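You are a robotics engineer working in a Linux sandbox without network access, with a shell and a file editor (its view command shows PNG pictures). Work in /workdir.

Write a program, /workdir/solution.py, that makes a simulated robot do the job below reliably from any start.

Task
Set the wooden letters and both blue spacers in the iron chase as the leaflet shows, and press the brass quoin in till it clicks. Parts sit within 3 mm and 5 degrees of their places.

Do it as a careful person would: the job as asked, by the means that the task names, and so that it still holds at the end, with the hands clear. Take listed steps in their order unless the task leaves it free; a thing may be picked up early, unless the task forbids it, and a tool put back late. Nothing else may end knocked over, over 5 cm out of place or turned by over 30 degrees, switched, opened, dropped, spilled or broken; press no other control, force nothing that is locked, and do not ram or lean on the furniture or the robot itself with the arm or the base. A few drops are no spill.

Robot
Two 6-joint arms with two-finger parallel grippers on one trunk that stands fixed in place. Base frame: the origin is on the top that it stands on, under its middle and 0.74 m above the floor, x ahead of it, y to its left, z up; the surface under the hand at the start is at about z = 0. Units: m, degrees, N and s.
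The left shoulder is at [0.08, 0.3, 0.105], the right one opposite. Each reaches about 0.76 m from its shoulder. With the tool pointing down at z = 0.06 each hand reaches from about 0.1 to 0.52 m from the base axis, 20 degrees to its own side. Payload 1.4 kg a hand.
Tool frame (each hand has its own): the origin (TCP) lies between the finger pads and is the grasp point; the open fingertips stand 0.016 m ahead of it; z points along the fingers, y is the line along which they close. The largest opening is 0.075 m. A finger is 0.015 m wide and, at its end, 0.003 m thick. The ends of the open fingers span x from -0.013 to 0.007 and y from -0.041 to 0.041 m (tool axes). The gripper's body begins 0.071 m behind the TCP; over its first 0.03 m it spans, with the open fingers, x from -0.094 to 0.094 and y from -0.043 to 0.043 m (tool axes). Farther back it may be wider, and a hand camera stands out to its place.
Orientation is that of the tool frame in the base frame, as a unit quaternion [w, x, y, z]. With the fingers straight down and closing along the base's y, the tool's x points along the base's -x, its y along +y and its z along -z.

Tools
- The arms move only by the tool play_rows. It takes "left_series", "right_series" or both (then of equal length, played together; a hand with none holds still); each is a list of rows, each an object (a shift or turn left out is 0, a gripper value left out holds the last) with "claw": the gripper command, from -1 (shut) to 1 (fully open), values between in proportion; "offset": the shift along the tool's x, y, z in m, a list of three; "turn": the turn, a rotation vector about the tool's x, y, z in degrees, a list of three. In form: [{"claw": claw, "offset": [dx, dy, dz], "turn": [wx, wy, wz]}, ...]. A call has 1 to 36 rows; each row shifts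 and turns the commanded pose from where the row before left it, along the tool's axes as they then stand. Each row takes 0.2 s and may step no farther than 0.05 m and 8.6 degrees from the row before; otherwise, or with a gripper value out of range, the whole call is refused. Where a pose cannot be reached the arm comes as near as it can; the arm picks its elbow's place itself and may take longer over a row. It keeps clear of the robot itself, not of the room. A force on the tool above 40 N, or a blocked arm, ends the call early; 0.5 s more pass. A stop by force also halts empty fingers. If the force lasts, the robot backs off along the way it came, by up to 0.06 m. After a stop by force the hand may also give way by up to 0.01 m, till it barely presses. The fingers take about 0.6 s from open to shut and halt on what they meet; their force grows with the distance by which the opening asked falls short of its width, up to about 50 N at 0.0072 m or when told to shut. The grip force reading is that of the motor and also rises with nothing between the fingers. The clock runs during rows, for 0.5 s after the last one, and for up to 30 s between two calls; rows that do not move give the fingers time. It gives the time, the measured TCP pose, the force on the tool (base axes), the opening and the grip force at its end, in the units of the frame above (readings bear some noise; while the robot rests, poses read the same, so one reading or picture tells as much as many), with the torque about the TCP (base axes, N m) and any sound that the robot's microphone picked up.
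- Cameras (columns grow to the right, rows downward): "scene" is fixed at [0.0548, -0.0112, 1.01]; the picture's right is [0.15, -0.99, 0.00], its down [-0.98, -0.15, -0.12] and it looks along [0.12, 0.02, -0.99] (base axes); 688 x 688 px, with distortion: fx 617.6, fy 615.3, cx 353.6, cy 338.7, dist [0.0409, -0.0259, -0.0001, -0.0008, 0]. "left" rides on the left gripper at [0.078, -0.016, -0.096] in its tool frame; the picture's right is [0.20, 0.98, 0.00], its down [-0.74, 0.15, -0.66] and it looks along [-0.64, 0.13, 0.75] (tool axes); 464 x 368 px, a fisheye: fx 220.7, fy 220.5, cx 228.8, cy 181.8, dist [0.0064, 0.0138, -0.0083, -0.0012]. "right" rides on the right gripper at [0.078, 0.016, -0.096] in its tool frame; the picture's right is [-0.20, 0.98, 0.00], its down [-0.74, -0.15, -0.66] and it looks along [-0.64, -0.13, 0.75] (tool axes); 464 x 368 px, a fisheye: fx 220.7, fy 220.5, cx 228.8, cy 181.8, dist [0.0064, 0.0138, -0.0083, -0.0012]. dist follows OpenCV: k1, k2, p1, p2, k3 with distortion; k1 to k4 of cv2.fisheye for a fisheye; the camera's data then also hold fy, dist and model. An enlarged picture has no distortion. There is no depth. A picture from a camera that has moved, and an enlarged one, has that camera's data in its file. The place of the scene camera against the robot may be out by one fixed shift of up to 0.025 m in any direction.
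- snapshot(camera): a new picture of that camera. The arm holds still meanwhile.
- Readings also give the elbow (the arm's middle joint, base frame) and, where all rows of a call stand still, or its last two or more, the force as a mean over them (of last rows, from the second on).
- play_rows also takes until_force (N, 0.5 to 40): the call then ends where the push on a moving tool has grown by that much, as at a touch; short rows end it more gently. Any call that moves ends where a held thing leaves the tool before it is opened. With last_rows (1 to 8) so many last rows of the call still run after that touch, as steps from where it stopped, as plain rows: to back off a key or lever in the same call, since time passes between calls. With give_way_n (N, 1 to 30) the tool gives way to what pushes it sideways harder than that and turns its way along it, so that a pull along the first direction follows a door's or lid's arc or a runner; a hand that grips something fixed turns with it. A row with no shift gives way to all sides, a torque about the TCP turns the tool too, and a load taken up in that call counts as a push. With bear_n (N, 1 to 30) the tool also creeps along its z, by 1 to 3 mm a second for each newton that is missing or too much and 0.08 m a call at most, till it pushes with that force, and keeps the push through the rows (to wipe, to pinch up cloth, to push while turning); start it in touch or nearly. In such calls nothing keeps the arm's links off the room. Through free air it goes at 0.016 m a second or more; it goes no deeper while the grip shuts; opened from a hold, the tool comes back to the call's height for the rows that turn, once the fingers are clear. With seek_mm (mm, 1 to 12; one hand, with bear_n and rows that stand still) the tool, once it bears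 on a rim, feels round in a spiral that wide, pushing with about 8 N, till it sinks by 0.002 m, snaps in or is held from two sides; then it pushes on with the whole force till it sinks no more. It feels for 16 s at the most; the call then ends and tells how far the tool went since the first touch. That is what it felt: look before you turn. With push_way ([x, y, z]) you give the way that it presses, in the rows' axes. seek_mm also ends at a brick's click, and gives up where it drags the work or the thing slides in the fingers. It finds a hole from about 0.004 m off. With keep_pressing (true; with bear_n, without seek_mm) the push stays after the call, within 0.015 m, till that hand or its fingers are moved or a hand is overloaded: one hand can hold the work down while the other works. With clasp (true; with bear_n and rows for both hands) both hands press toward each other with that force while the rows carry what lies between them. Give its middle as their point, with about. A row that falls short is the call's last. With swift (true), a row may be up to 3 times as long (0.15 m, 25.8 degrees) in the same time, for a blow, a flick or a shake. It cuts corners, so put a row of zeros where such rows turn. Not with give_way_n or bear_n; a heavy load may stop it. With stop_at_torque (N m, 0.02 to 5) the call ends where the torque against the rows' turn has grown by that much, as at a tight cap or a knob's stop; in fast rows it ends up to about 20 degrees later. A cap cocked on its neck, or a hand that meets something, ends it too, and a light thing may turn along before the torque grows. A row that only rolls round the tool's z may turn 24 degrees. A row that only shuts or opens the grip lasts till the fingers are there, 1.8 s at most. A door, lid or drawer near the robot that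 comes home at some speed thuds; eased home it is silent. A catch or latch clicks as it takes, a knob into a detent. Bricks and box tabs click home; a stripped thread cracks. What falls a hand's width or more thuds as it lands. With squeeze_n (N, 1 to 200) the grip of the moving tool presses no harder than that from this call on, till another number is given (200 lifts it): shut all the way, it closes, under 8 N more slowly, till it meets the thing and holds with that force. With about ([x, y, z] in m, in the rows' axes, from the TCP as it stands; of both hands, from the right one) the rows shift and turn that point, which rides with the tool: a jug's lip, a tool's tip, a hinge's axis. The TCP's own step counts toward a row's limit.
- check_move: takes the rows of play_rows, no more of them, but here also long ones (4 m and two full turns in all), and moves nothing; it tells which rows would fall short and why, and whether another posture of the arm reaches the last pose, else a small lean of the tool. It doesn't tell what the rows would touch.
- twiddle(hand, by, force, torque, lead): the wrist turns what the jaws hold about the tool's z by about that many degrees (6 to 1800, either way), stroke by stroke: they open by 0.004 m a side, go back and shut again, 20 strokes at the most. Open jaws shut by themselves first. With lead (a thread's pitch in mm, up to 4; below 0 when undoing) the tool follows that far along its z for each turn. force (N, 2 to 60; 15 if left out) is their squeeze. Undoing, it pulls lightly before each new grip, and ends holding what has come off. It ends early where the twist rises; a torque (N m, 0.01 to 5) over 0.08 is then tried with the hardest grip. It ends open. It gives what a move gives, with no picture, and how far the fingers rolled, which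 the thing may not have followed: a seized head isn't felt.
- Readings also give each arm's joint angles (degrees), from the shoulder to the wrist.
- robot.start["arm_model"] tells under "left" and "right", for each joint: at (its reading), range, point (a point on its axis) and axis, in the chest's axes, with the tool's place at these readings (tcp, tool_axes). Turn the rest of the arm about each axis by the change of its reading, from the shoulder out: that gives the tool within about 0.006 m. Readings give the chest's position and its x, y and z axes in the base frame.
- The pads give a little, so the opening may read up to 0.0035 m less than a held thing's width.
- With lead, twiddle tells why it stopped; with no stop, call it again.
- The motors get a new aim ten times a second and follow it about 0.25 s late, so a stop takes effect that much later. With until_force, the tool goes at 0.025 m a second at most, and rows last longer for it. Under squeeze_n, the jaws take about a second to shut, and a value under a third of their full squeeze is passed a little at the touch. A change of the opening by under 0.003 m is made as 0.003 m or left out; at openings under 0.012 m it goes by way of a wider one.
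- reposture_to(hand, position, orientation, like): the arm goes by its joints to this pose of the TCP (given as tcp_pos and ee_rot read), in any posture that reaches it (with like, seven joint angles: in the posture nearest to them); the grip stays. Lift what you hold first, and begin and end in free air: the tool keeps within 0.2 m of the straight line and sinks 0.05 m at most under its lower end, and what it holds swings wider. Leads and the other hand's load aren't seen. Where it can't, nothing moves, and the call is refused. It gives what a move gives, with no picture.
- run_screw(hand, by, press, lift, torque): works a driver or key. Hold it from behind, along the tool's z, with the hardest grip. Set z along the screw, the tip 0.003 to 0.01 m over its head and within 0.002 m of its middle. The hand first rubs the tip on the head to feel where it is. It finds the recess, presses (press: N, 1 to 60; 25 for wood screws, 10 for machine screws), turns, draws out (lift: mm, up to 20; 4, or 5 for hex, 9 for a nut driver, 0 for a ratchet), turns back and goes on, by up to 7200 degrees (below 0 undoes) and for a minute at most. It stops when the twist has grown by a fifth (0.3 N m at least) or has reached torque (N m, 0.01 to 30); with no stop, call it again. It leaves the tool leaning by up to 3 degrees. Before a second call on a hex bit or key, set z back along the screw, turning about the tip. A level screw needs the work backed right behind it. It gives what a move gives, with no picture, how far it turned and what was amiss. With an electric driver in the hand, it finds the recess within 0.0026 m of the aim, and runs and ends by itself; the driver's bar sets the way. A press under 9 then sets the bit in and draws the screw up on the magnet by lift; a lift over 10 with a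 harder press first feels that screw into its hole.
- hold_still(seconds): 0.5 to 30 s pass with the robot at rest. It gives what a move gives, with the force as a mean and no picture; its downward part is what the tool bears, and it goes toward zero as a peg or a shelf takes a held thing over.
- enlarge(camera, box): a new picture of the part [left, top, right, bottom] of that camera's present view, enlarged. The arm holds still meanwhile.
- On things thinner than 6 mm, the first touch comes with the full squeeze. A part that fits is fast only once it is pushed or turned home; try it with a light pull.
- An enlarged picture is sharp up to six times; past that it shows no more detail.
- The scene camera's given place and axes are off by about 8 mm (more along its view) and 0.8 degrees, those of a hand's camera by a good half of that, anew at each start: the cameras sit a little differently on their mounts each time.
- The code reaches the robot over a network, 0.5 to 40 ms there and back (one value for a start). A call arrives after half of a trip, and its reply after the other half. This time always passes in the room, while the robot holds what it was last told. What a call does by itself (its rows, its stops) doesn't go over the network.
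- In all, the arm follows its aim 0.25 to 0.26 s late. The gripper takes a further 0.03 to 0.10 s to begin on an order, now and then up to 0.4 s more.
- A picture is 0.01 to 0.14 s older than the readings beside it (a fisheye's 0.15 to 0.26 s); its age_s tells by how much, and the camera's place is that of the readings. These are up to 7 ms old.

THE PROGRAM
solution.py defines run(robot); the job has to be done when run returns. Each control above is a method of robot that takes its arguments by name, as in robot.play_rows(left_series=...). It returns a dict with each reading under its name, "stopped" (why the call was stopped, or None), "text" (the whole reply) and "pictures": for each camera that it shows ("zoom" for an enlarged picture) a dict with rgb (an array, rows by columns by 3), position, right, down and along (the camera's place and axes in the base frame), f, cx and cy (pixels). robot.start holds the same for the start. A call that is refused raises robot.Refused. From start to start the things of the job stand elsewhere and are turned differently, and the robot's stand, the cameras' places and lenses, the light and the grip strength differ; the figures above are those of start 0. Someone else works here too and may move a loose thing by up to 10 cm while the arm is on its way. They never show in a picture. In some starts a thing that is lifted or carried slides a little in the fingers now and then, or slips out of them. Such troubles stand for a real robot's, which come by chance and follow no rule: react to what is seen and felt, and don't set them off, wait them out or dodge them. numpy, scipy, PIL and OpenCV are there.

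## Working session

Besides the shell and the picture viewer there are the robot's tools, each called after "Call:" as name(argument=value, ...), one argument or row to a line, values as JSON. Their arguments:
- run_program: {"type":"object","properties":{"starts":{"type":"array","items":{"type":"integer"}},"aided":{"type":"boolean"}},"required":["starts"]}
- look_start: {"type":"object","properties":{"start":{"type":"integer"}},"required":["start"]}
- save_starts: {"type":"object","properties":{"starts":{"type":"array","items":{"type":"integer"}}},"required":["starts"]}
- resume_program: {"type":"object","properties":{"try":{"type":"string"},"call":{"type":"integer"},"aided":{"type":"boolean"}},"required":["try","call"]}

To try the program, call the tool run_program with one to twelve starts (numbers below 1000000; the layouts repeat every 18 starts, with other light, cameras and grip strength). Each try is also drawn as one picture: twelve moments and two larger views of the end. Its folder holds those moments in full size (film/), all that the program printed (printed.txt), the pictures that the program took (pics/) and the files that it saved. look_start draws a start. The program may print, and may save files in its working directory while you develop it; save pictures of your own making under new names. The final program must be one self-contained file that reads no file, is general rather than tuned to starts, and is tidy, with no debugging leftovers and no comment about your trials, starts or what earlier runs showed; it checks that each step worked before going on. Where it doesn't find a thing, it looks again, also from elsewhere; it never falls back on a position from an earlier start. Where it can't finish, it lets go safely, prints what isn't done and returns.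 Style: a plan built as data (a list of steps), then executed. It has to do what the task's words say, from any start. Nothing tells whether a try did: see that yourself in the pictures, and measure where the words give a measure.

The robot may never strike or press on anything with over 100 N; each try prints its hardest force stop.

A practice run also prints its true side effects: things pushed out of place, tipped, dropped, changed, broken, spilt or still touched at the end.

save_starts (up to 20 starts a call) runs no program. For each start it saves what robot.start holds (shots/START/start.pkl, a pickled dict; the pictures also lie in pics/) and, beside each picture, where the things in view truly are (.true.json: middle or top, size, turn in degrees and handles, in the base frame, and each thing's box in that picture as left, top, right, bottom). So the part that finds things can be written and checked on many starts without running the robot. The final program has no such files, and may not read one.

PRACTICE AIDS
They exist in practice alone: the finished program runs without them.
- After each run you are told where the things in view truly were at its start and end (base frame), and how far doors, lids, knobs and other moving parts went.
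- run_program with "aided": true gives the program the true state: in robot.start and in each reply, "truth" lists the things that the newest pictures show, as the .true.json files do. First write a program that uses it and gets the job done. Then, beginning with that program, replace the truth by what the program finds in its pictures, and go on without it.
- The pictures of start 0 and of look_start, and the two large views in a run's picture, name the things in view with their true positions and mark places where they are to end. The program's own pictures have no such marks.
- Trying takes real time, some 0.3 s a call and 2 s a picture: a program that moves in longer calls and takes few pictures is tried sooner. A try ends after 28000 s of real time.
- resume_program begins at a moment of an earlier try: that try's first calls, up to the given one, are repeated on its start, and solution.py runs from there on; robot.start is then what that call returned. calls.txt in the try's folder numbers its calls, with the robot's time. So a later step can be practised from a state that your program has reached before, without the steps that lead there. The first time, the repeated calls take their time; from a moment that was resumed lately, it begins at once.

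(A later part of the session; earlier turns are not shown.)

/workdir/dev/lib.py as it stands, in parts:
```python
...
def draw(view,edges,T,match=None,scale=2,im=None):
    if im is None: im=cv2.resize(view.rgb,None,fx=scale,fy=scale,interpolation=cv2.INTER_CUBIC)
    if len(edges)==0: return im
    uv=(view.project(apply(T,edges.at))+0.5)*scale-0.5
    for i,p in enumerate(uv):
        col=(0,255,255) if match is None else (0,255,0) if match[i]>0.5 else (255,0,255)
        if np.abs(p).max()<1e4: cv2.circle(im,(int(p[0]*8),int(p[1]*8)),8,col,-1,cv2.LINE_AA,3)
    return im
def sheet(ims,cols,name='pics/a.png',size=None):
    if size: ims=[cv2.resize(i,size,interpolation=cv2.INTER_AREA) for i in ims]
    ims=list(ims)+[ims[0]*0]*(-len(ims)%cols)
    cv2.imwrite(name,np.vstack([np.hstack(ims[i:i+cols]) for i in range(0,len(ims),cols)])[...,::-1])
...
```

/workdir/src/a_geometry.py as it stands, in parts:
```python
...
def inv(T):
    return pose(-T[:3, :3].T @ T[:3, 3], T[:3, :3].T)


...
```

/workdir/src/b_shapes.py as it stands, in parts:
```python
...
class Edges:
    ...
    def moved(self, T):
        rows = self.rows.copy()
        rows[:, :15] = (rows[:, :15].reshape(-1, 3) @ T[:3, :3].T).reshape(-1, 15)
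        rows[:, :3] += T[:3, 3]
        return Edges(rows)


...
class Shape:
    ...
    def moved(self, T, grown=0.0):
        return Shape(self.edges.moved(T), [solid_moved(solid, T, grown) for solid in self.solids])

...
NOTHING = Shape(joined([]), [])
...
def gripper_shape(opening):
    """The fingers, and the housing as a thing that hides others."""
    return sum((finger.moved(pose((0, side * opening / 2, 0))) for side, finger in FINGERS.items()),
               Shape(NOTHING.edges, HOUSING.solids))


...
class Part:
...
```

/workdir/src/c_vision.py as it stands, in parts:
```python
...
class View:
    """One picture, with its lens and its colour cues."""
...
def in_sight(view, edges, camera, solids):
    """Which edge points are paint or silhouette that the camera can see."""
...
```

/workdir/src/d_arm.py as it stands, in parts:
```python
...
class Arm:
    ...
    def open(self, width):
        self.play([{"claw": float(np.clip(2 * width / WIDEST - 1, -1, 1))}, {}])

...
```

```bash
cd /workdir && sed 's/  */ /g' runs/013_start3/printed.txt
```

```text
POSE [53.14 48.04 42.11 86.85 89.76 53.44] [ 0.1 3.4 -0.2 -0.18 0.24 -0.19]
down 1 t 5.2 dmot [-0.2 1.6 0.6 -0.2 -0.1 0.1] lag [-0.16 1.54 -0.2 0.47 0.3 -0.35] tcp [-0.2 3. 10.3]
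 hold t 5.9 dmot [0. 0.5 0. 0.1 0. 0. ] lag [-0.16 1.04 -0.2 0.37 0.3 -0.35] tcp [-0.7 2.8 6.8]
 hold t 6.7 dmot [0. 0. 0. 0. 0. 0.] lag [-0.16 1.04 -0.2 0.37 0.3 -0.35] tcp [-0.6 2.8 6.8]
up 1 t 7.4 dmot [ 0. -0.4 -0.2 0.1 0. 0. ] lag [-0.26 -1.96 0.21 0.45 0.06 -0.16] tcp [ -0.27 3.07 -14.21]
 hold t 8.1 dmot [ 0. -0.5 0. 0. 0. 0. ] lag [-0.26 -1.46 0.21 0.45 0.06 -0.16] tcp [ -0.07 3.37 -10.01]
 hold t 8.8 dmot [0. 0. 0. 0. 0. 0.] lag [-0.26 -1.46 0.21 0.45 0.06 -0.16] tcp [ -0.07 3.27 -10.01]
down 3 t 9.9 dmot [ 0. 0.1 1.7 -0.3 0. 0. ] lag [-0.16 1.84 -1.7 0.57 0.3 -0.35] tcp [-3.2 -0.7 6.8]
 hold t 10.7 dmot [ 0. 0. 0.2 -0.2 0. 0. ] lag [-0.16 1.84 -1.9 0.77 0.3 -0.35] tcp [-2.8 -0.6 6.2]
 hold t 11.4 dmot [-0.1 0. 0. 0. 0. 0. ] lag [-0.06 1.84 -1.9 0.77 0.3 -0.35] tcp [-2.8 -0.6 6.2]
up 3 t 12.5 dmot [ 0. -0.2 -0.3 0.2 0. 0. ] lag [-0.16 -1.36 -1.39 0.75 0.06 -0.16] tcp [ -2.47 -0.23 -15.71]
 hold t 13.2 dmot [ 0. -0.5 0. 0. 0. 0. ] lag [-0.16 -0.86 -1.39 0.75 0.06 -0.16] tcp [ -2.37 -0.03 -12.31]
 hold t 13.9 dmot [0. 0. 0. 0. 0. 0.] lag [-0.16 -0.86 -1.39 0.75 0.06 -0.16] tcp [ -2.37 -0.03 -12.21]
down 8 t 16.1 dmot [ 0. 1. -1. 0.1 0. -0.1] lag [-0.06 1.54 -0.6 0.47 0.3 -0.25] tcp [-0.8 1.4 8.6]
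 hold t 16.8 dmot [0. 0. 0. 0. 0. 0.] lag [-0.06 1.54 -0.6 0.47 0.3 -0.25] tcp [-0.8 1.4 8.5]
 hold t 17.5 dmot [0. 0. 0. 0. 0. 0.] lag [-0.06 1.54 -0.6 0.47 0.3 -0.25] tcp [-0.7 1.4 8.5]
up 8 t 19.6 dmot [ 0. -0.4 -0.3 0.2 0. 0.1] lag [-0.16 -1.46 -0.09 0.45 0.06 -0.16] tcp [ -0.47 1.57 -11.91]
 hold t 20.3 dmot [0. 0. 0. 0. 0. 0.] lag [-0.16 -1.46 -0.09 0.45 0.06 -0.16] tcp [ -0.47 1.57 -11.91]
 hold t 21.0 dmot [0. 0. 0. 0. 0. 0.] lag [-0.16 -1.46 -0.09 0.45 0.06 -0.16] tcp [ -0.47 1.57 -11.81]
down 25 t 26.6 dmot [ 0. 0.4 0.3 -0.2 0.1 0. ] lag [-0.06 1.54 -0.6 0.47 0.2 -0.35] tcp [-0.6 1.7 9.7]
 hold t 27.3 dmot [0. 0. 0. 0. 0. 0.] lag [-0.06 1.54 -0.6 0.47 0.2 -0.35] tcp [-0.6 1.7 9.6]
 hold t 28.0 dmot [0. 0. 0. 0. 0. 0.] lag [-0.06 1.54 -0.6 0.47 0.2 -0.35] tcp [-0.6 1.6 9.6]
up 25 t 33.5 dmot [-0.1 -0.2 -0.4 0.2 0. 0. ] lag [-0.06 -1.66 0.01 0.45 -0.04 -0.16] tcp [ 0.23 1.97 -12.51]
 hold t 34.2 dmot [ 0. 0. 0. 0. 0. -0.1] lag [-0.06 -1.66 0.01 0.45 -0.04 -0.06] tcp [ 0.23 1.87 -12.41]
 hold t 35.0 dmot [ 0. 0. -0.1 0. 0. 0. ] lag [-0.06 -1.66 0.11 0.45 -0.04 -0.06] tcp [ 0.33 1.97 -12.31]
J2 1 t 35.7 dmot [ 0. 0. 0.1 0. -0.1 0. ] lag [-0.06 -1.26 0.01 0.45 0.06 -0.06] tcp [ 0.46 1.91 -9.42]
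J2 1 t 36.4 dmot [ 0. 0.1 0. -0.1 0. 0.1] lag [-0.06 -0.96 0.01 0.55 0.06 -0.16] tcp [ 0.4 2.06 -7.43]
J2 1 t 37.1 dmot [ 0. 0. 0.6 0. 0. -0.1] lag [-0.06 -0.56 -0.59 0.55 0.06 -0.06] tcp [-0.65 0.63 -6.35]
J2 1 t 37.8 dmot [ 0. -0.1 -0.5 0.1 0. 0. ] lag [-0.06 -0.06 -0.09 0.45 0.06 -0.06] tcp [ 0.12 1.72 -1.36]
J2 1 t 38.7 dmot [ 0. 0.1 0.3 -0.1 0. 0. ] lag [-0.06 0.24 -0.39 0.55 0.06 -0.06] tcp [0.29 1.63 0.12]
J2 1 t 39.5 dmot [0. 0. 0.1 0. 0. 0. ] lag [-0.06 0.64 -0.49 0.55 0.06 -0.06] tcp [0.19 1.45 2.91]
J2 1 t 40.2 dmot [0. 0. 0. 0. 0. 0.] lag [-0.06 1.04 -0.49 0.55 0.06 -0.06] tcp [0.19 1.58 5.59]
J2 1 t 40.9 dmot [ 0. 0. -0.1 -0.1 0. 0. ] lag [-0.06 1.44 -0.39 0.65 0.06 -0.06] tcp [0.6 1.94 8.77]
J2 1 t 41.6 dmot [0. 0.1 0.1 0. 0. 0. ] lag [-0.06 1.74 -0.49 0.65 0.06 -0.06] tcp [ 0.53 2.01 10.85]
J2 1 t 42.5 dmot [ 0. 0. 0.6 -0.1 0. 0. ] lag [-0.06 2.14 -1.09 0.75 0.06 -0.06] tcp [-0.63 0.9 11.83]
J2 1 t 43.2 dmot [0. 1. 0. 0.1 0. 0. ] lag [-0.06 1.54 -1.09 0.65 0.06 -0.06] tcp [-0.87 0.2 6.8 ]
J2 1 t 44.0 dmot [0. 0.5 0.1 0. 0. 0. ] lag [-0.06 1.44 -1.19 0.65 0.06 -0.06] tcp [-1.11 -0.08 5.88]
J2 -1 t 44.7 dmot [ 0. 0.1 -0.1 0.1 0. 0. ] lag [-0.06 0.94 -1.09 0.55 0.06 -0.06] tcp [-0.97 -0.3 2.2 ]
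J2 -1 t 45.4 dmot [0. 0. 0. 0. 0. 0.] lag [-0.06 0.54 -1.09 0.55 0.06 -0.06] tcp [-1.13 -0.3 -0.47]
J2 -1 t 46.2 dmot [ 0. 0. -0.4 0. 0. 0. ] lag [-0.06 0.14 -0.69 0.55 0.06 -0.06] tcp [-0.17 0.61 -1.65]
J2 -1 t 47.1 dmot [ 0. 0. 0.3 -0.1 0. 0. ] lag [-0.06 -0.26 -0.99 0.65 0.06 -0.06] tcp [-1.1 -0.26 -6.03]
J2 -1 t 48.0 dmot [ 0. 0. -0.7 0.2 0. 0. ] lag [-0.06 -0.66 -0.29 0.45 0.06 -0.06] tcp [-0.01 1.08 -6.61]
J2 -1 t 48.7 dmot [ 0. -0.1 0.1 0. 0. 0. ] lag [-0.06 -0.96 -0.39 0.45 0.06 -0.06] tcp [-0.31 0.65 -9.49]
J2 -1 t 49.4 dmot [ 0. 0.1 -0.1 0. 0. 0. ] lag [-0.06 -1.46 -0.29 0.45 0.06 -0.06] tcp [ -0.31 0.93 -12.08]
J2 -1 t 50.1 dmot [ 0. -0.3 -0.1 0. 0. 0. ] lag [-0.06 -1.56 -0.19 0.45 0.06 -0.06] tcp [ 0.22 1.02 -12.66]
J2 -1 t 50.8 dmot [-0.1 -0.5 -0.4 0. 0. 0. ] lag [ 0.04 -1.46 0.21 0.45 0.06 -0.06] tcp [ 0.85 1.83 -10.25]
J2 -1 t 51.5 dmot [ 0. 0. -0.1 0. 0. 0. ] lag [ 0.04 -1.86 0.31 0.45 0.06 -0.06] tcp [ 1.2 2.16 -12.83]
J2 -1 t 52.3 dmot [ 0.1 -0.2 0. 0. 0. 0. ] lag [-0.06 -2.06 0.31 0.45 0.06 -0.06] tcp [ 0.96 2.21 -14.52]
J2 -1 t 53.0 dmot [ 0. -0.4 -0.1 0. 0. 0. ] lag [-0.06 -2.06 0.41 0.45 0.06 -0.06] tcp [ 1.23 2.77 -13.81]
J3 1 t 53.7 dmot [ 0. -0.2 0. 0. 0. 0. ] lag [-0.06 -1.86 0.81 0.45 0.06 -0.06] tcp [ 2.19 3.79 -10.69]
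J3 1 t 54.4 dmot [ 0. -0.2 0.4 0. 0. 0. ] lag [-0.06 -1.66 0.81 0.45 0.06 -0.06] tcp [ 2.16 3.42 -9.69]
J3 1 t 55.1 dmot [-0.1 -0.1 1. 0.1 0. 0. ] lag [ 0.04 -1.56 0.21 0.35 0.06 -0.06] tcp [ 0.94 1.66 -10.8 ]
J3 1 t 55.9 dmot [ 0.1 -0.2 0.3 0. 0. 0. ] lag [-0.06 -1.36 0.31 0.35 0.06 -0.06] tcp [ 0.83 2.1 -9.01]
J3 1 t 56.6 dmot [-0.1 0. 0.3 0. 0. 0. ] lag [ 0.04 -1.36 0.41 0.35 0.06 -0.06] tcp [ 1.32 2.16 -8.34]
J3 1 t 57.3 dmot [ 0. -0.1 0.5 0.1 0. 0. ] lag [ 0.04 -1.26 0.31 0.25 0.06 -0.06] tcp [ 0.82 1.82 -8.47]
J3 1 t 58.0 dmot [ 0. 0.1 0.6 -0.1 0. 0. ] lag [ 0.04 -1.36 0.11 0.35 0.06 -0.06] tcp [ 0.42 1.2 -9.71]
J3 1 t 58.8 dmot [ 0.1 -0.1 0.7 0.1 0. 0. ] lag [-0.06 -1.26 -0.19 0.25 0.06 -0.06] tcp [ -0.37 0.48 -10.46]
J3 1 t 59.5 dmot [0. 0. 0.2 0.1 0. 0. ] lag [-0.06 -1.26 0.01 0.15 0.06 -0.06] tcp [-0.15 0.67 -8.93]
J3 1 t 60.2 dmot [ 0. 0. -0.1 0. 0. 0. ] lag [-0.06 -1.26 0.51 0.15 0.06 -0.06] tcp [ 1.07 1.87 -7.3 ]
J3 1 t 60.9 dmot [0. 0. 0.1 0. 0. 0. ] lag [-0.06 -1.26 0.81 0.15 0.06 -0.06] tcp [ 1.5 2.47 -5.98]
J3 1 t 61.6 dmot [0. 0. 1.2 0. 0. 0. ] lag [-0.06 -1.26 0.01 0.15 0.06 -0.06] tcp [-0.36 0.49 -9.27]
J3 -1 t 62.3 dmot [-0.1 0. 0.1 0. 0. 0. ] lag [ 0.04 -1.26 -0.49 0.15 0.06 -0.06] tcp [ -1.2 -1.23 -10.78]
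J3 -1 t 63.0 dmot [ 0. -0.1 -0.4 0. 0. 0. ] lag [ 0.04 -1.16 -0.49 0.15 0.06 -0.06] tcp [ -1.23 -1.33 -10.5 ]
J3 -1 t 63.8 dmot [ 0. 0. -0.5 0. 0. 0. ] lag [ 0.04 -1.16 -0.39 0.15 0.06 -0.06] tcp [ -0.95 -0.93 -10.13]
J3 -1 t 64.5 dmot [ 0. 0. -0.4 0. 0. 0. ] lag [ 0.04 -1.16 -0.39 0.15 0.06 -0.06] tcp [ -0.67 -0.42 -10.16]
J3 -1 t 65.2 dmot [ 0. 0. -0.1 0. 0. 0. ] lag [ 0.04 -1.16 -0.69 0.15 0.06 -0.06] tcp [ -1.68 -1.1 -10.91]
J3 -1 t 66.0 dmot [ 0. -0.1 -0.6 -0.1 0. 0. ] lag [ 0.04 -1.06 -0.49 0.25 0.06 -0.06] tcp [-0.58 -0.58 -9.77]
J3 -1 t 66.7 dmot [ 0. 0. -0.5 0. 0. 0. ] lag [ 0.04 -1.06 -0.39 0.25 0.06 -0.06] tcp [-0.38 -0.34 -9.74]
J3 -1 t 67.5 dmot [ 0. 0. -1. -0.1 0. 0. ] lag [ 0.04 -1.06 0.21 0.35 0.06 -0.06] tcp [ 1.03 1.4 -7.71]
J3 -1 t 68.2 dmot [0. 0. 0.2 0. 0. 0. ] lag [ 0.04 -1.06 -0.39 0.35 0.06 -0.06] tcp [-0.06 -0.04 -9.4 ]
J3 -1 t 68.9 dmot [ 0. -0.1 -0.6 0. 0. 0. ] lag [ 0.04 -0.96 -0.19 0.35 0.06 -0.06] tcp [ 0.26 0.72 -8.39]
J3 -1 t 69.6 dmot [ 0. 0. -0.1 0. 0. 0. ] lag [ 0.04 -0.96 -0.49 0.35 0.06 -0.06] tcp [-0.01 -0.11 -9.29]
J3 -1 t 70.3 dmot [ 0.1 0. -0.3 0. 0.1 0. ] lag [-0.06 -0.96 -0.59 0.35 -0.04 -0.06] tcp [-0.57 0.17 -9.81]
POSE [37.17 13.13 95.62 71.26 90. 37.18] [-0. 0.73 4.82 -5.55 -0. 0. ]
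down 1 t 73.6 dmot [ 0.3 0.1 3.3 -3.4 0. 0.1] lag [ 0.17 0.66 1.54 -2.49 -0.1 0.18] tcp [-1.5 -2.4 10.3]
 hold t 74.3 dmot [ 0. 0. 0. -1. 0. 0.] lag [ 0.17 0.66 1.54 -1.49 -0.1 0.18] tcp [ 1.8 -0.1 9.6]
 hold t 75.0 dmot [0. 0. 0. 0. 0. 0.] lag [ 0.17 0.66 1.54 -1.49 -0.1 0.18] tcp [ 1.7 -0.1 9.5]
up 1 t 75.8 dmot [ 0. 0. -2.5 2.8 0. 0. ] lag [ 0.17 -0.07 -0.78 1.26 -0.1 0.18] tcp [ 1.9 0.2 -4.3]
 hold t 76.5 dmot [ 0. 0. -0.1 1. 0. 0. ] lag [ 0.17 -0.07 -0.68 0.26 -0.1 0.18] tcp [-1.2 -1.9 -2.8]
 hold t 77.2 dmot [0. 0. 0. 0. 0. 0.] lag [ 0.17 -0.07 -0.68 0.26 -0.1 0.18] tcp [-1.1 -1.8 -2.8]
down 3 t 78.3 dmot [ 0. 0. 2.7 -3.4 0. 0. ] lag [ 0.17 0.66 1.44 -1.89 -0.1 0.18] tcp [ 0.1 -0.9 9.8]
 hold t 79.0 dmot [ 0. 0. 0.1 -0.5 0. 0. ] lag [ 0.17 0.66 1.34 -1.39 -0.1 0.18] tcp [ 1.3 -0.2 8.7]
 hold t 79.7 dmot [0. 0. 0. 0. 0. 0.] lag [ 0.17 0.66 1.34 -1.39 -0.1 0.18] tcp [ 1.2 -0.2 8.7]
up 3 t 80.9 dmot [ 0. 0. -2.8 3.4 0. 0. ] lag [ 0.17 -0.07 -0.68 0.76 -0.1 0.18] tcp [ 0.5 -0.8 -3.2]
 hold t 81.6 dmot [ 0. 0. -0.1 0.7 0. 0. ] lag [ 0.17 -0.07 -0.58 0.06 -0.1 0.18] tcp [-1.4 -2.1 -2.3]
 hold t 82.3 dmot [ 0. 0. -0.1 0. 0. 0. ] lag [ 0.17 -0.07 -0.48 0.06 -0.1 0.18] tcp [-1.5 -2. -2.2]
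down 8 t 84.4 dmot [ 0. 0. 3.2 -4.3 0. 0. ] lag [ 0.17 0.66 1.14 -1.19 -0.1 0.18] tcp [ 1.1 -0.3 8. ]
 hold t 85.1 dmot [ 0.1 0. 0. -0.2 0. 0. ] lag [ 0.07 0.66 1.14 -0.99 -0.1 0.18] tcp [1.7 0.4 7.8]
 hold t 85.8 dmot [0. 0. 0. 0. 0. 0.] lag [ 0.07 0.66 1.14 -0.99 -0.1 0.18] tcp [1.6 0.3 7.8]
up 8 t 88.0 dmot [ 0. 0. -3. 4.1 0. 0. ] lag [ 0.07 -0.07 -0.68 0.46 -0.1 0.18] tcp [-0.6 -1.3 -3.5]
 hold t 88.7 dmot [-0.1 0. -0.1 0.3 0. 0. ] lag [ 0.17 -0.07 -0.58 0.16 -0.1 0.18] tcp [-0.8 -1.6 -2.6]
 hold t 89.4 dmot [ 0. 0. -0.1 0. 0. 0. ] lag [ 0.17 -0.07 -0.48 0.16 -0.1 0.18] tcp [-0.7 -1.6 -2.6]
down 25 t 94.9 dmot [ 0.1 0. 3.2 -4.1 0. 0. ] lag [ 0.07 0.66 1.14 -1.29 -0.1 0.18] tcp [ 0.6 -0.4 7.7]
 hold t 95.7 dmot [0. 0. 0. 0. 0. 0.] lag [ 0.07 0.66 1.14 -1.29 -0.1 0.18] tcp [ 0.6 -0.3 7.7]
 hold t 96.4 dmot [0. 0.1 0.1 0. 0. 0. ] lag [ 0.07 0.56 1.04 -1.29 -0.1 0.18] tcp [ 0.5 -0.3 7.6]
up 25 t 101.9 dmot [ 0. -0.1 -3.1 3.9 0. 0. ] lag [ 0.07 -0.07 -0.68 0.36 -0.1 0.18] tcp [-1. -1.6 -3.4]
 hold t 102.6 dmot [0. 0. 0. 0.1 0. 0. ] lag [ 0.07 -0.07 -0.68 0.26 -0.1 0.18] tcp [-1.2 -1.7 -3.3]
 hold t 103.3 dmot [0. 0. 0. 0. 0. 0.] lag [ 0.07 -0.07 -0.68 0.26 -0.1 0.18] tcp [-1.2 -1.7 -3.2]
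J2 1 t 104.1 dmot [0. 0. 0. 0.1 0. 0. ] lag [ 0.07 0.33 -0.68 0.16 -0.1 0.18] tcp [-1.17 -1.97 -1.27]
J2 1 t 104.8 dmot [-0.1 0.1 0. -0.1 -0.1 0. ] lag [ 0.17 0.63 -0.68 0.26 -0. 0.18] tcp [-1.02 -1.84 0.56]
J2 1 t 105.5 dmot [ 0.1 0.3 -0.3 0.1 0.1 0. ] lag [ 0.07 0.73 -0.38 0.16 -0.1 0.18] tcp [-0.37 -0.9 1.78]
J2 1 t 106.2 dmot [-0.1 0.2 0. 0. -0.1 -0.1] lag [ 0.17 0.93 -0.38 0.16 -0. 0.28] tcp [-0.1 -1.25 3.01]
J2 1 t 106.9 dmot [ 0.1 0.4 -0.1 0. 0. 0.1] lag [ 0.07 0.93 -0.28 0.16 -0. 0.18] tcp [-0.23 -0.99 3.54]
J2 1 t 107.7 dmot [-0.1 0.3 0. 0. 0. 0. ] lag [ 0.17 1.03 -0.28 0.16 -0. 0.18] tcp [-0.04 -1.03 3.56]
J2 1 t 108.4 dmot [ 0. 0.5 0. 0. 0. -0.1] lag [ 0.17 0.93 -0.28 0.16 -0. 0.28] tcp [-0.04 -0.95 3.19]
J2 1 t 109.1 dmot [0. 0.3 0. 0. 0. 0. ] lag [ 0.17 1.03 -0.28 0.16 -0. 0.28] tcp [ 0.17 -0.97 3.41]
J2 1 t 109.8 dmot [0. 0.4 0. 0. 0. 0. ] lag [ 0.17 1.03 -0.28 0.16 -0. 0.28] tcp [-0.12 -0.98 3.43]
J2 1 t 110.7 dmot [0. 0.5 0. 0. 0. 0. ] lag [ 0.17 0.93 -0.28 0.16 -0. 0.28] tcp [-0.09 -0.98 3.35]
J2 1 t 111.4 dmot [0.1 0.3 0.1 0. 0. 0. ] lag [ 0.07 1.03 -0.38 0.16 -0. 0.28] tcp [-0.35 -1.08 3.38]
J2 1 t 112.2 dmot [-0.1 0.5 0. 0. 0. 0. ] lag [ 0.17 0.93 -0.38 0.16 -0. 0.28] tcp [-0.29 -1.26 3.19]
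J2 -1 t 112.9 dmot [ 0.1 0. -0.1 0.1 0. 0. ] lag [ 0.07 0.53 -0.28 0.06 -0. 0.28] tcp [-0.65 -1.38 1.28]
J2 -1 t 113.6 dmot [-0.1 0. -0.1 0.1 0. 0. ] lag [ 0.17 0.13 -0.18 -0.04 -0. 0.28] tcp [-0.29 -0.98 0.05]
J2 -1 t 114.3 dmot [ 0. -0.1 0. 0. 0. 0. ] lag [ 0.17 -0.17 -0.18 -0.04 -0. 0.28] tcp [-0.22 -1.08 -1.57]
J2 -1 t 115.0 dmot [0. 0. 0. 0. 0. 0.] lag [ 0.17 -0.57 -0.18 -0.04 -0. 0.28] tcp [-0.23 -1.27 -3.39]
J2 -1 t 115.8 dmot [ 0.1 0. -0.1 0. 0.1 0.1] lag [ 0.07 -0.97 -0.08 -0.04 -0.1 0.18] tcp [-0.74 -0.85 -5.11]
J2 -1 t 116.5 dmot [-0.1 0. 0. 0. -0.1 -0.1] lag [ 0.17 -1.37 -0.08 -0.04 -0. 0.28] tcp [-0.34 -1.63 -6.84]
J2 -1 t 117.2 dmot [ 0.1 -0.4 0. 0. 0. 0.1] lag [ 0.07 -1.37 -0.08 -0.04 -0. 0.18] tcp [-0.53 -0.89 -6.86]
J2 -1 t 117.9 dmot [-0.1 -0.2 0. 0. 0.1 0. ] lag [ 0.17 -1.57 -0.08 -0.04 -0.1 0.18] tcp [-0.4 -1.35 -7.59]
J2 -1 t 118.6 dmot [ 0.1 -0.3 -0.1 0.1 0. 0. ] lag [ 0.07 -1.67 0.02 -0.14 -0.1 0.18] tcp [-0.47 -0.9 -8.22]
J2 -1 t 119.4 dmot [-0.1 -0.5 0. -0.1 -0.1 0. ] lag [ 0.17 -1.57 0.02 -0.04 -0. 0.18] tcp [-0.02 -0.74 -7.54]
J2 -1 t 120.2 dmot [ 0. -0.8 0. 0. 0. 0. ] lag [ 0.17 -1.17 0.02 -0.04 -0. 0.18] tcp [ 0.33 -0.97 -5.67]
J2 -1 t 120.9 dmot [-0.1 0. 0. 0. 0. -0.1] lag [ 0.27 -1.57 0.02 -0.04 -0. 0.28] tcp [ 0.5 -1.2 -7.3]
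J3 1 t 121.7 dmot [ 0.1 -0.5 0. 0. 0. 0.1] lag [ 0.17 -1.07 0.42 -0.04 -0. 0.18] tcp [ 2.16 0.31 -3.5 ]
J3 1 t 122.4 dmot [ 0. -0.1 0.2 0. 0. 0. ] lag [ 0.17 -0.97 0.62 -0.04 -0. 0.18] tcp [ 2.83 0.92 -2.21]
J3 1 t 123.1 dmot [ 0. -0.1 0.1 0. 0. 0. ] lag [ 0.17 -0.87 0.92 -0.04 -0. 0.18] tcp [ 3.81 1.85 -0.73]
J3 1 t 123.9 dmot [0. 0. 0.3 0. 0. 0. ] lag [ 0.17 -0.87 1.02 -0.04 -0. 0.18] tcp [ 4. 1.67 -0.56]
J3 1 t 124.7 dmot [0. 0. 0.4 0. 0. 0. ] lag [ 0.17 -0.87 1.02 -0.04 -0. 0.18] tcp [ 3.99 1.91 -0.31]
J3 1 t 125.4 dmot [0. 0. 0.7 0.1 0. 0. ] lag [ 0.17 -0.87 0.72 -0.14 -0. 0.18] tcp [ 2.6 0.85 -1.37]
J3 1 t 126.1 dmot [0. 0. 0.3 0. 0. 0. ] lag [ 0.17 -0.87 0.82 -0.14 -0. 0.18] tcp [ 2.81 1.29 -1.15]
J3 1 t 126.8 dmot [0.1 0. 0.3 0. 0. 0. ] lag [ 0.07 -0.87 0.92 -0.14 -0. 0.18] tcp [ 2.93 1.84 -0.64]
J3 1 t 127.5 dmot [0. 0. 0.5 0. 0. 0. ] lag [ 0.07 -0.87 0.82 -0.14 -0. 0.18] tcp [ 2.65 1.5 -1.04]
J3 1 t 128.3 dmot [ 0. -0.1 0.4 0. 0. 0. ] lag [ 0.07 -0.77 0.82 -0.14 -0. 0.18] tcp [ 2.59 1.27 -0.85]
J3 1 t 129.1 dmot [0. 0. 0.4 0. 0. 0. ] lag [ 0.07 -0.77 0.82 -0.14 -0. 0.18] tcp [ 2.53 1.14 -0.88]
J3 1 t 129.8 dmot [0. 0. 0.5 0. 0. 0. ] lag [ 0.07 -0.77 0.72 -0.14 -0. 0.18] tcp [ 2.48 1.31 -0.93]
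J3 -1 t 130.5 dmot [-0.1 0. 0. 0. 0. 0. ] lag [ 0.17 -0.77 0.32 -0.14 -0. 0.18] tcp [ 1.03 0.04 -2.38]
J3 -1 t 131.2 dmot [ 0.1 0. -0.1 0. 0. 0. ] lag [ 0.07 -0.77 0.02 -0.14 -0. 0.18] tcp [-0.61 -0.93 -3.65]
J3 -1 t 131.9 dmot [-0.1 0. 0. 0. 0. 0. ] lag [ 0.17 -0.77 -0.38 -0.14 -0. 0.18] tcp [-1.85 -2.4 -5.04]
J3 -1 t 132.7 dmot [0. 0. 0. 0. 0. 0.] lag [ 0.17 -0.77 -0.78 -0.14 -0. 0.18] tcp [-3.37 -3.36 -6.24]
J3 -1 t 133.4 dmot [-0.1 0. -0.4 0. 0. 0. ] lag [ 0.27 -0.77 -0.78 -0.14 -0. 0.18] tcp [-2.89 -3.71 -6.25]
J3 -1 t 134.1 dmot [ 0.2 0. -0.8 0. 0. 0. ] lag [ 0.07 -0.77 -0.38 -0.14 -0. 0.18] tcp [-2. -1.75 -5.07]
J3 -1 t 134.8 dmot [ 0. 0. -0.1 0. 0.1 0. ] lag [ 0.07 -0.77 -0.68 -0.14 -0.1 0.18] tcp [-3.11 -2.79 -6.31]
J3 -1 t 135.6 dmot [ 0. 0. -0.4 0. 0. 0. ] lag [ 0.07 -0.77 -0.68 -0.14 -0.1 0.18] tcp [-2.6 -2.83 -6.06]
J3 -1 t 136.3 dmot [ 0. 0. -0.4 0. 0. 0. ] lag [ 0.07 -0.77 -0.68 -0.14 -0.1 0.18] tcp [-2.79 -2.85 -6.13]
J3 -1 t 137.0 dmot [ 0. 0. -0.3 0. 0. 0. ] lag [ 0.07 -0.77 -0.78 -0.14 -0.1 0.18] tcp [-3.47 -2.78 -6.81]
J3 -1 t 137.7 dmot [-0.1 0. -0.3 -0.1 -0.1 0. ] lag [ 0.17 -0.77 -0.88 -0.04 -0. 0.18] tcp [-3.14 -3.29 -6.9 ]
J3 -1 t 138.4 dmot [ 0.1 0. -0.5 0. 0.1 0. ] lag [ 0.07 -0.77 -0.78 -0.04 -0.1 0.18] tcp [-2.6 -2.8 -6.5]
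```

```bash
cd /workdir && grep -v locate runs/012_start0/dbg.txt | cut -c1-200 | sed 's/  */ /g' > /tmp/d.txt; grep -n -E "PLAN|TROUBLE|NOTE|UNSEEN|row" /tmp/d.txt | cut -c1-220; for n in 2 3; do grep -B9 "did not go" /tmp/d.txt | awk -v n=$n 'BEGIN{k=1} /^--/{k++} k==n'; done
```

```text
2:[ 22 11.8 p16] row []
11:[ 41 58.6 p23] row []
12:[ 41 58.6 p23] PLAN 0 spacer direct left cost 0.0 0.0 w 36 from [285.96 269.81 0. ] 20 to [281.02 141.04 9. ] -89 t 0.1
51:[ 83 109.7 p41] row [('spacer', 0.61, 1.1, -0.5)]
52:[ 83 109.7 p41] PLAN 1 E direct right cost 0.09 0.0 w 36 from [195.08 92.97 0. ] 171 to [281.3 118.09 9. ] -89 t 0.0
99:[130 159.6 p63] TROUBLE the E did not go into the chase
107:[141 176.5 p66] row [('spacer', 0.86, 0.9, -0.3)]
108:[141 176.5 p66] PLAN 1 E direct left cost 0.0 0.0 w 36 from [187.94 41.24 0. ] -91 to [281.3 118.29 9. ] -89 t 0.0
139:[175 218.8 p80] row [('spacer', 0.59, 0.8, -0.3), ('E', 0.79, 8.3, -0.2)]
140:[175 218.8 p80] PLAN 2 L stopover right cost 0.49 0.0 w 20 from [ 425.86 -182.5 0. ] -24 to [196. -96. 0.] 0 t 1.5
161:[200 253.4 p90] row [('spacer', 0.61, 0.8, -0.3), ('E', 0.82, 8.3, -0.2)]
162:[200 253.4 p90] PLAN 2 L direct left cost 0.0 0.0 w 36 from [194.14 -98.46 0. ] 1 to [281.64 90.15 9. ] -89 t 0.0
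191:[232 295.7 p103] row [('spacer', 0.64, 0.8, -0.3), ('E', 0.73, 4.4, -0.2), ('L', 0.73, 5.7, -0.2)]
192:[232 295.7 p103] PLAN 3 I direct right cost 0.0 0.0 w 36 from [356.86 113.75 0. ] 143 to [281.79 77.09 9. ] 91 t 0.0
236:[276 343.6 p123] TROUBLE the I did not go into the chase
244:[287 360.5 p126] row [('spacer', 0.61, 0.7, -0.3), ('E', 0.73, 4.3, -0.2), ('L', 0.77, 5.5, -0.1)]
245:[287 360.5 p126] PLAN 3 I direct right cost 0.0 0.0 w 36 from [188.19 44.08 0. ] 90 to [281.79 77.21 9. ] 91 t 0.0
287:[332 413.0 p145] row [('spacer', 0.59, 0.7, -0.3), ('E', 0.65, 1.3, -0.3), ('L', 0.66, 1.3, -0.3), ('I', 0.79, 2.9, 0.2)]
288:[332 413.0 p145] PLAN 4 G direct left cost 0.0 0.0 w 36 from [398.47 271.27 0. ] -26 to [282. 60.3 9. ] -89 t 0.0
327:[374 462.1 p163] row [('spacer', 0.95, 0.6, -0.3), ('E', 0.8, 1.2, -0.2), ('L', 0.68, 1.1, -0.2), ('I', 0.79, 2.8, 0.3), ('G', 0.86, 10.6, -0.3)]
328:[374 462.1 p163] PLAN 5 A direct left cost 0.0 0.0 w 36 from [400.57 11.7 0. ] 12 to [282.43 24.3 9. ] -89 t 0.0
377:[423 513.4 p186] TROUBLE the A did not go into the chase
385:[434 531.1 p189] row [('spacer', 0.95, 0.6, -0.3), ('E', 0.8, 1.2, -0.2), ('L', 0.69, 1.1, -0.2), ('I', 0.79, 2.9, 0.2), ('G', 0.84, 10.7, -0.2)]
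386:[434 531.1 p189] PLAN 5 A direct left cost 0.0 0.0 w 36 from [189.93 23.72 0. ] -88 to [282.43 24.27 9. ] -89 t 0.0
417:[468 573.7 p203] row [('spacer', 0.92, 0.6, -0.3), ('E', 0.72, 1.3, -0.2), ('L', 0.63, 1.2, -0.3), ('I', 0.62, 2.9, 0.2), ('G', 0.83, 3.6, -0.3), ('A', 0.78, 4.2, 0.2)]
418:[468 573.7 p203] PLAN 6 R stopover left cost 0.32 0.0 w 25 from [ 88.51 -136.57 0. ] 77 to [ 128. -114. 0.] 180 t 1.3
430:[481 594.0 p208] NOTE play_rows None ["left hand out of reach, approached as far as the arm can: row 1 (row 1: the arm would meet the robot's body; short by 0.018 m and 2.0 degrees)"] {'left hand out 
447:[500 618.9 p216] row [('spacer', 0.95, 0.6, -0.3), ('E', 0.72, 1.3, -0.2), ('L', 0.65, 1.2, -0.3), ('I', 0.74, 2.9, 0.2), ('G', 0.82, 3.6, -0.3), ('A', 0.77, 4.2, 0.2)]
448:[500 618.9 p216] PLAN 6 R direct left cost 0.0 0.0 w 36 from [ 135.92 -103.82 0. ] -178 to [282.68 3.46 9. ] -89 t 0.0
508:[560 685.1 p244] TROUBLE the R did not go into the chase
517:[572 704.7 p247] row [('spacer', 0.94, 0.6, -0.3), ('E', 0.71, 1.3, -0.2), ('L', 0.65, 1.2, -0.3), ('I', 0.74, 2.9, 0.2), ('G', 0.83, 3.6, -0.3), ('A', 0.78, 4.4, -0.4)]
518:[572 704.7 p247] PLAN 6 R direct left cost 0.0 0.0 w 36 from [191.07 21.02 0. ] -88 to [282.68 3.29 9. ] -89 t 0.0
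578:[632 767.2 p275] TROUBLE the R did not go into the chase
587:[643 786.4 p277] row [('spacer', 0.95, 0.6, -0.3), ('E', 0.73, 1.3, -0.2), ('L', 0.68, 1.2, -0.3), ('I', 0.74, 2.9, 0.2), ('G', 0.83, 3.6, -0.3), ('A', 0.76, 4.3, -0.2)]
588:[643 786.4 p277] UNSEEN [('letter r block', [0.187, 0.006, 0.012], -88.0, 0)]
--
[268 336.4 p119] held I 0.84 slid [ 0.16 0.17 -0.24 -0.25 0.04 0.21] in chase [-28.25 1.53 17.35] [-0.03 0.05 -0.33] TRUE err [-0.52 -2.34 0.75] yaw 0.4 tilt 4
[269 338.2 p119] go r [281.81 71.84 35.49] miss [ 0.03 0.5 -1.01 -0.12 0.15 -0.1 ] F [-3.3, -4.2, -0.3]
[270 338.2 p120] held I 0.74 slid [ 0.13 0.07 -0.12 -0.02 -0.02 -0.1 ] in chase [-29.26 -0.09 17.36] [-0.09 -0.14 0.08] TRUE err [-0.14 -2.31 0.76] yaw 0.8 tilt 3
[271 340.0 p120] go r [281.87 71.98 23.48] miss [-0.54 0.61 9.48 0.12 -0.16 0.01] F [0.6, 2.7, 10.8]
[272 340.0 p121] held I 0.78 slid [ 0.03 -0.07 -0.12 -0.17 -0.1 -0.12] in chase [-29.28 -0.02 17.21] [0.16 0.2 0.17] TRUE err [-0.12 -2.36 0.61] yaw 0.9 tilt 4
[273 341.8 p121] go r [281.73 72.05 35.27] miss [-0.27 0.29 -1.01 0.2 -0.11 0.06] F [-1.5, -1.7, -0.2]
[274 341.8 p122] held I 0.75 slid [ 0.11 0.02 -0.11 -0.15 0.05 -0.04] in chase [-29.19 -0.15 17.47] [0. 0.15 0.12] TRUE err [-0.22 -2.45 0.87] yaw 0.8 tilt 4
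[275 343.6 p122] go r [281.71 72.15 23.26] miss [ 0.26 -0.04 10.23 0.07 -0.79 -0.13] F [1.6, 2.9, 11.0]
[276 343.6 p123] held I 0.81 slid [ 0.05 0.09 -0.14 -0.1 -0.14 -0.04] in chase [-29.23 -0.22 17.31] [0.68 0.25 0.03] TRUE err [-0.43 -2.43 1.71] yaw 0.7 tilt 4
[276 343.6 p123] TROUBLE the I did not go into the chase
--
[415 506.1 p182] held A 0.9 slid [-0.14 0.01 0.09 -0.01 -0.15 0.04] in chase [23.65 1.16 16.19] [0.01 0.21 0. ] TRUE err [ 0.73 -0.28 0.59] yaw -0.3 tilt 3
[416 508.0 p182] go l [282.35 27.09 39.45] miss [-0.06 1.38 -3.32 0.42 0.23 0.27] F [3.0, -2.6, -0.2]
[417 508.0 p183] held A 0.95 slid [-0.02 0.08 0.02 0.09 0.09 0.03] in chase [22.73 -0.18 15.01] [-0.27 0.48 0.16] TRUE err [ 0.44 -0.43 0.41] yaw -0.2 tilt 2
[418 509.8 p183] go l [282.24 27.14 39.46] miss [-0.05 0.82 -3.33 0.48 0.29 -0.24] F [2.9, -2.3, 0.4]
[419 509.8 p184] held A 0.95 slid [-0.06 -0.01 -0.04 -0.2 -0.33 0.09] in chase [22.98 -0.34 15.11] [-0.05 0.17 -0.35] TRUE err [ 0.23 -0.62 0.51] yaw -0.7 tilt 2
[420 511.6 p184] go l [282.32 27.08 39.43] miss [-2.19 -2. -0.14 0.01 0.03 0.12] F [0.2, 1.1, -1.5]
[421 511.6 p185] held A 0.76 slid [ 0.05 0.09 -0.03 -0.24 0.21 -0.17] in chase [25.57 -2.16 18.1 ] [0.21 0.29 0.29] TRUE err [ 0.39 -0.25 0.5 ] yaw -0.0 tilt 3
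[422 513.4 p185] go l [282.33 27.1 27.5 ] miss [-2.34 -1.63 9.91 -0.07 0.29 0.15] F [0.3, -3.3, 12.0]
[423 513.4 p186] held A 0.75 slid [0.01 0.02 0.07 0.02 0.11 0.04] in chase [25.24 -2.53 17.03] [-0.3 0.04 0.21] TRUE err [0.12 0.12 0.43] yaw -0.1 tilt 3
[423 513.4 p186] TROUBLE the A did not go into the chase
```

```bash
cd /workdir && cat >> dev/lib.py <<'EOF'
def load(run):
    rec=pickle.load(open(f'/workdir/runs/{run}/rec.pkl','rb'))
    rec['files']=[None]+[f for f in sorted(glob.glob(f'/workdir/runs/{run}/pics/*.png')) if '/000_' not in f]
    return rec
def view_of(rec,e): return View(dict(e['meta'],rgb=cv2.imread(rec['files'][e['pic']])[...,::-1]))
def overlay(rec,pic,scale=3,crop=True):
    e=[l for l in rec['looks'] if l['pic']==pic][0];v=view_of(rec,e);cam=e['tool']@e['mount']
    sh=sum((Part(*t).shape for t in e['things']),NOTHING)+gripper_shape(e['opening']).moved(e['tool'])
    if e['held']:sh+=Part(e['held'][0],e['tool']@e['held'][1]).shape
    im=draw(v,sh.edges[in_sight(v,sh.edges,cam,sh.solids)],inv(cam),scale=scale)
    im=im[70*scale:250*scale,130*scale:330*scale].copy() if crop else im
    cv2.putText(im,str(pic),(5,20),0,0.7,(255,255,0),2);return im
EOF
python3 -c "
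exec(open('dev/lib.py').read())
r=load('012_start0')
sheet([overlay(r,p) for p in (108,109,110,119,121,123)],3)
"; grep -A28 "PLAN 3 I" /tmp/d.txt | head -26 | cut -c1-170;  grep -A32 "PLAN 4 G" /tmp/d.txt | tail -8 | cut -c1-170; grep -B8 "p163.*row" /tmp/d.txt | cut -c1-170
```

```text
[232 295.7 p103] PLAN 3 I direct right cost 0.0 0.0 w 36 from [356.86 113.75 0. ] 143 to [281.79 77.09 9. ] 91 t 0.0
[233 297.0 p103] open 48.0 48.599999999999994 0.0
[235 305.3 p103] go r [359.24 111.92 73. ] miss [-1.82 -0.73 -1.54 2.28 -1.26 0.41] F [-2.0, -5.0, -1.8]
[236 305.3 p104] see I [-0.04 -0.37 0. 0. 0. -0.03]
[237 307.3 p104] go r [359.2 111.56 43.5 ] miss [ 1.88 0.95 0.08 0.63 -0.22 0.01] F [-1.1, -2.1, 0.1]
[238 307.3 p105] see I [-0.18 -0.06 0. 0. 0. -0.43]
[239 309.1 p105] go r [359. 111.47 43.5 ] miss [ 0.42 1.71 -0.15 0.31 -0.09 0.22] F [-1.7, -3.2, -0.4]
[240 309.1 p106] see I [-0.02 -0.08 0. 0. 0. 0.17]
[241 310.9 p106] go r [358.99 111.4 27.5 ] miss [-1.37 -2.62 -4.13 -0.74 0.56 -0.13] F [1.8, 4.2, 0.4]
[242 310.9 p107] see I [-0.04 0.13 0. 0. 0. -0.08]
[243 312.7 p107] go r [358.95 111.52 27.5 ] miss [ 2.24 3.27 3.73 0.8 -0.41 -0.13] F [0.9, -0.2, -1.2]
[244 312.7 p108] see I [ 0.02 -0.1 0. 0. 0. 0.3 ]
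[245 314.5 p108] go r [358.98 111.43 27.5 ] miss [ 0.11 -3.59 -8.48 -0.77 0.58 -0.16] F [2.2, 5.7, 0.5]
[246 314.5 p109] see I [-0.06 0.07 0. 0. 0. -0.31]
[247 315.6 p109] open 0 35.3 49.6
[248 317.6 p109] go r [360.04 107.6 73. ] miss [ 0.23 -0.95 -6.58 1.62 -1.23 0.38] F [-0.7, 0.9, -1.3]
[249 317.6 p110] held I 0.93 slid [ 0.13 -0.17 -0.36 -0.12 0.6 -0.07] in chase [-62.51 75.66 48.18] [ 2.34 0.37 51.95] TRUE err [-0.19 0.55 0.57] yaw 0.6 tilt 2
[250 319.4 p110] go r [361.42 107.2 73. ] miss [ 0.38 0.31 -1.99 0.36 -0.33 0.12] F [2.6, 3.2, 0.1]
[251 322.1 p110] go r [281.77 70.75 73. ] miss [-1.28 -1.54 -6.01 -0.9 0.68 0.24] F [3.8, 5.0, 1.8]
[252 322.1 p111] held I 0.77 slid [-0.07 -0.08 0.07 -0.21 0.35 0.19] in chase [-27.15 -1.19 48.26] [-0.51 -1.51 1.04] TRUE err [-0.14 -0.17 -0.34] yaw 1.7 tilt 1
[253 323.9 p111] go r [281.65 70.57 50.97] miss [-0.58 -2.19 -6.63 -0.95 0.53 -0.47] F [1.9, 5.3, 0.9]
[254 323.9 p112] held I 0.63 slid [ 0.38 0.08 -0.33 0.01 0.61 -0. ] in chase [-24.56 -0.17 24.86] [-0.81 -1.73 -1. ] TRUE err [-1.02 -1.7 -0.75] yaw 0.7 tilt 0
[255 325.7 p112] go r [281.73 70.77 36.58] miss [-0.97 -2.1 -4.27 -0.84 0.46 -0.21] F [1.6, 3.5, 0.5]
[256 325.7 p113] held I 0.9 slid [ 1.02 -0.14 0.02 0.18 2.04 -0.18] in chase [-26.15 -1.58 15.13] [-0.22 -2.76 0.02] TRUE err [-0.57 -1.92 -0.48] yaw 0.7 tilt 1
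[257 327.5 p113] go r [281.62 71.14 36.42] miss [-2.25 -2.45 -2.86 -0.88 0.93 -0.28] F [1.8, 4.4, 2.0]
[258 327.5 p114] held I 0.8 slid [ 0.22 -0.12 -0.09 0.26 0.52 -0.14] in chase [-26.34 -1.73 15.46] [-0.59 -1.28 -0.13] TRUE err [ 0.35 -2.02 -0.14] yaw 1.6 tilt 3
[358 443.0 p156] go l [282.76 63.8 42.06] miss [-1.39 -0.84 -0.86 0.17 0.24 0.05] F [0.4, -0.7, -1.4]
[359 443.0 p157] held G 0.88 slid [-0.09 0.37 -0.07 -0.33 -0.33 -0.41] in chase [-11.95 -1.35 17.36] [ 0.01 -0.02 0.47] TRUE err [-0.22 0.33 0.76] yaw 2.2 tilt 3
[360 444.8 p157] go l [282.54 63.74 42.02] miss [-0.89 -0.45 -1.95 0.2 0.17 0.08] F [-2.0, 2.0, -0.6]
[361 444.8 p158] held G 0.83 slid [ 0.28 -0.23 -0.23 0.07 0.16 -0.13] in chase [-11.97 -1.1 16.78] [-0.21 0.32 0.23] TRUE err [0.08 0.29 1.18] yaw 1.9 tilt 3
[362 446.6 p158] go l [282.74 63.52 41.78] miss [-0.6 0.06 -1.55 0.31 0.22 0.33] F [1.1, -1.7, -0.3]
[363 446.6 p159] held G 0.81 slid [ 0.17 -0.03 -0.21 0.05 0.11 -0.22] in chase [-12.27 -0.94 17.03] [-0.29 0.41 0.48] TRUE err [0.25 0.57 1.43] yaw 2.2 tilt 3
[364 448.4 p159] go l [282.75 63.39 29.68] miss [-0.59 -0.09 4.69 0.31 0.23 0.38] F [0.1, -2.3, 8.2]
[365 448.4 p160] held G 0.82 slid [-0.13 0.41 0.09 -0.32 -0.26 -0.15] in chase [-11.81 0.26 11.44] [ 0.19 -0.02 0.61] TRUE err [0.36 0.21 1.84] yaw 2.3 tilt 3
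[364 448.4 p159] go l [282.75 63.39 29.68] miss [-0.59 -0.09 4.69 0.31 0.23 0.38] F [0.1, -2.3, 8.2]
[365 448.4 p160] held G 0.82 slid [-0.13 0.41 0.09 -0.32 -0.26 -0.15] in chase [-11.81 0.26 11.44] [ 0.19 -0.02 0.61] TRUE err [0.36 0.21 1.84] yaw 2.3 tilt 3
[366 450.6 p160] go l [282.33 75.36 29.78] miss [ 0.25 -10.29 4.83 -2.27 -0.71 0.04] F [0.9, -4.2, 3.5]
[367 450.6 p161] held G 0.84 slid [-0.31 0.04 0.27 -0.22 -0.27 0.06] in chase [-11.76 0.42 11.47] [ 0.92 -2.72 0.04] TRUE err [0.37 0.7 0.86] yaw 2.7 tilt 5
[368 452.4 p161] go l [282.56 64.35 34.85] miss [-0.18 -0.2 0.5 -0.12 0.03 -0.01] F [0.9, -3.7, 4.1]
[369 453.6 p161] open 48.0 47.9 0.0
[370 455.3 p161] go l [280.71 64.95 73. ] miss [ 0.53 0.62 -1.36 0.45 0.06 0. ] F [0.3, 0.1, -1.5]
[374 462.1 p163] SURVEY loose [('R', 0.91), ('F', 0.93), ('quoin', 0.82), ('spacer', 0.66), ('A', 0.95)]
[374 462.1 p163] row [('spacer', 0.95, 0.6, -0.3), ('E', 0.8, 1.2, -0.2), ('L', 0.68, 1.1, -0.2), ('I', 0.79, 2.8, 0.3), ('G', 0.86, 10.6, -0.3)]
```

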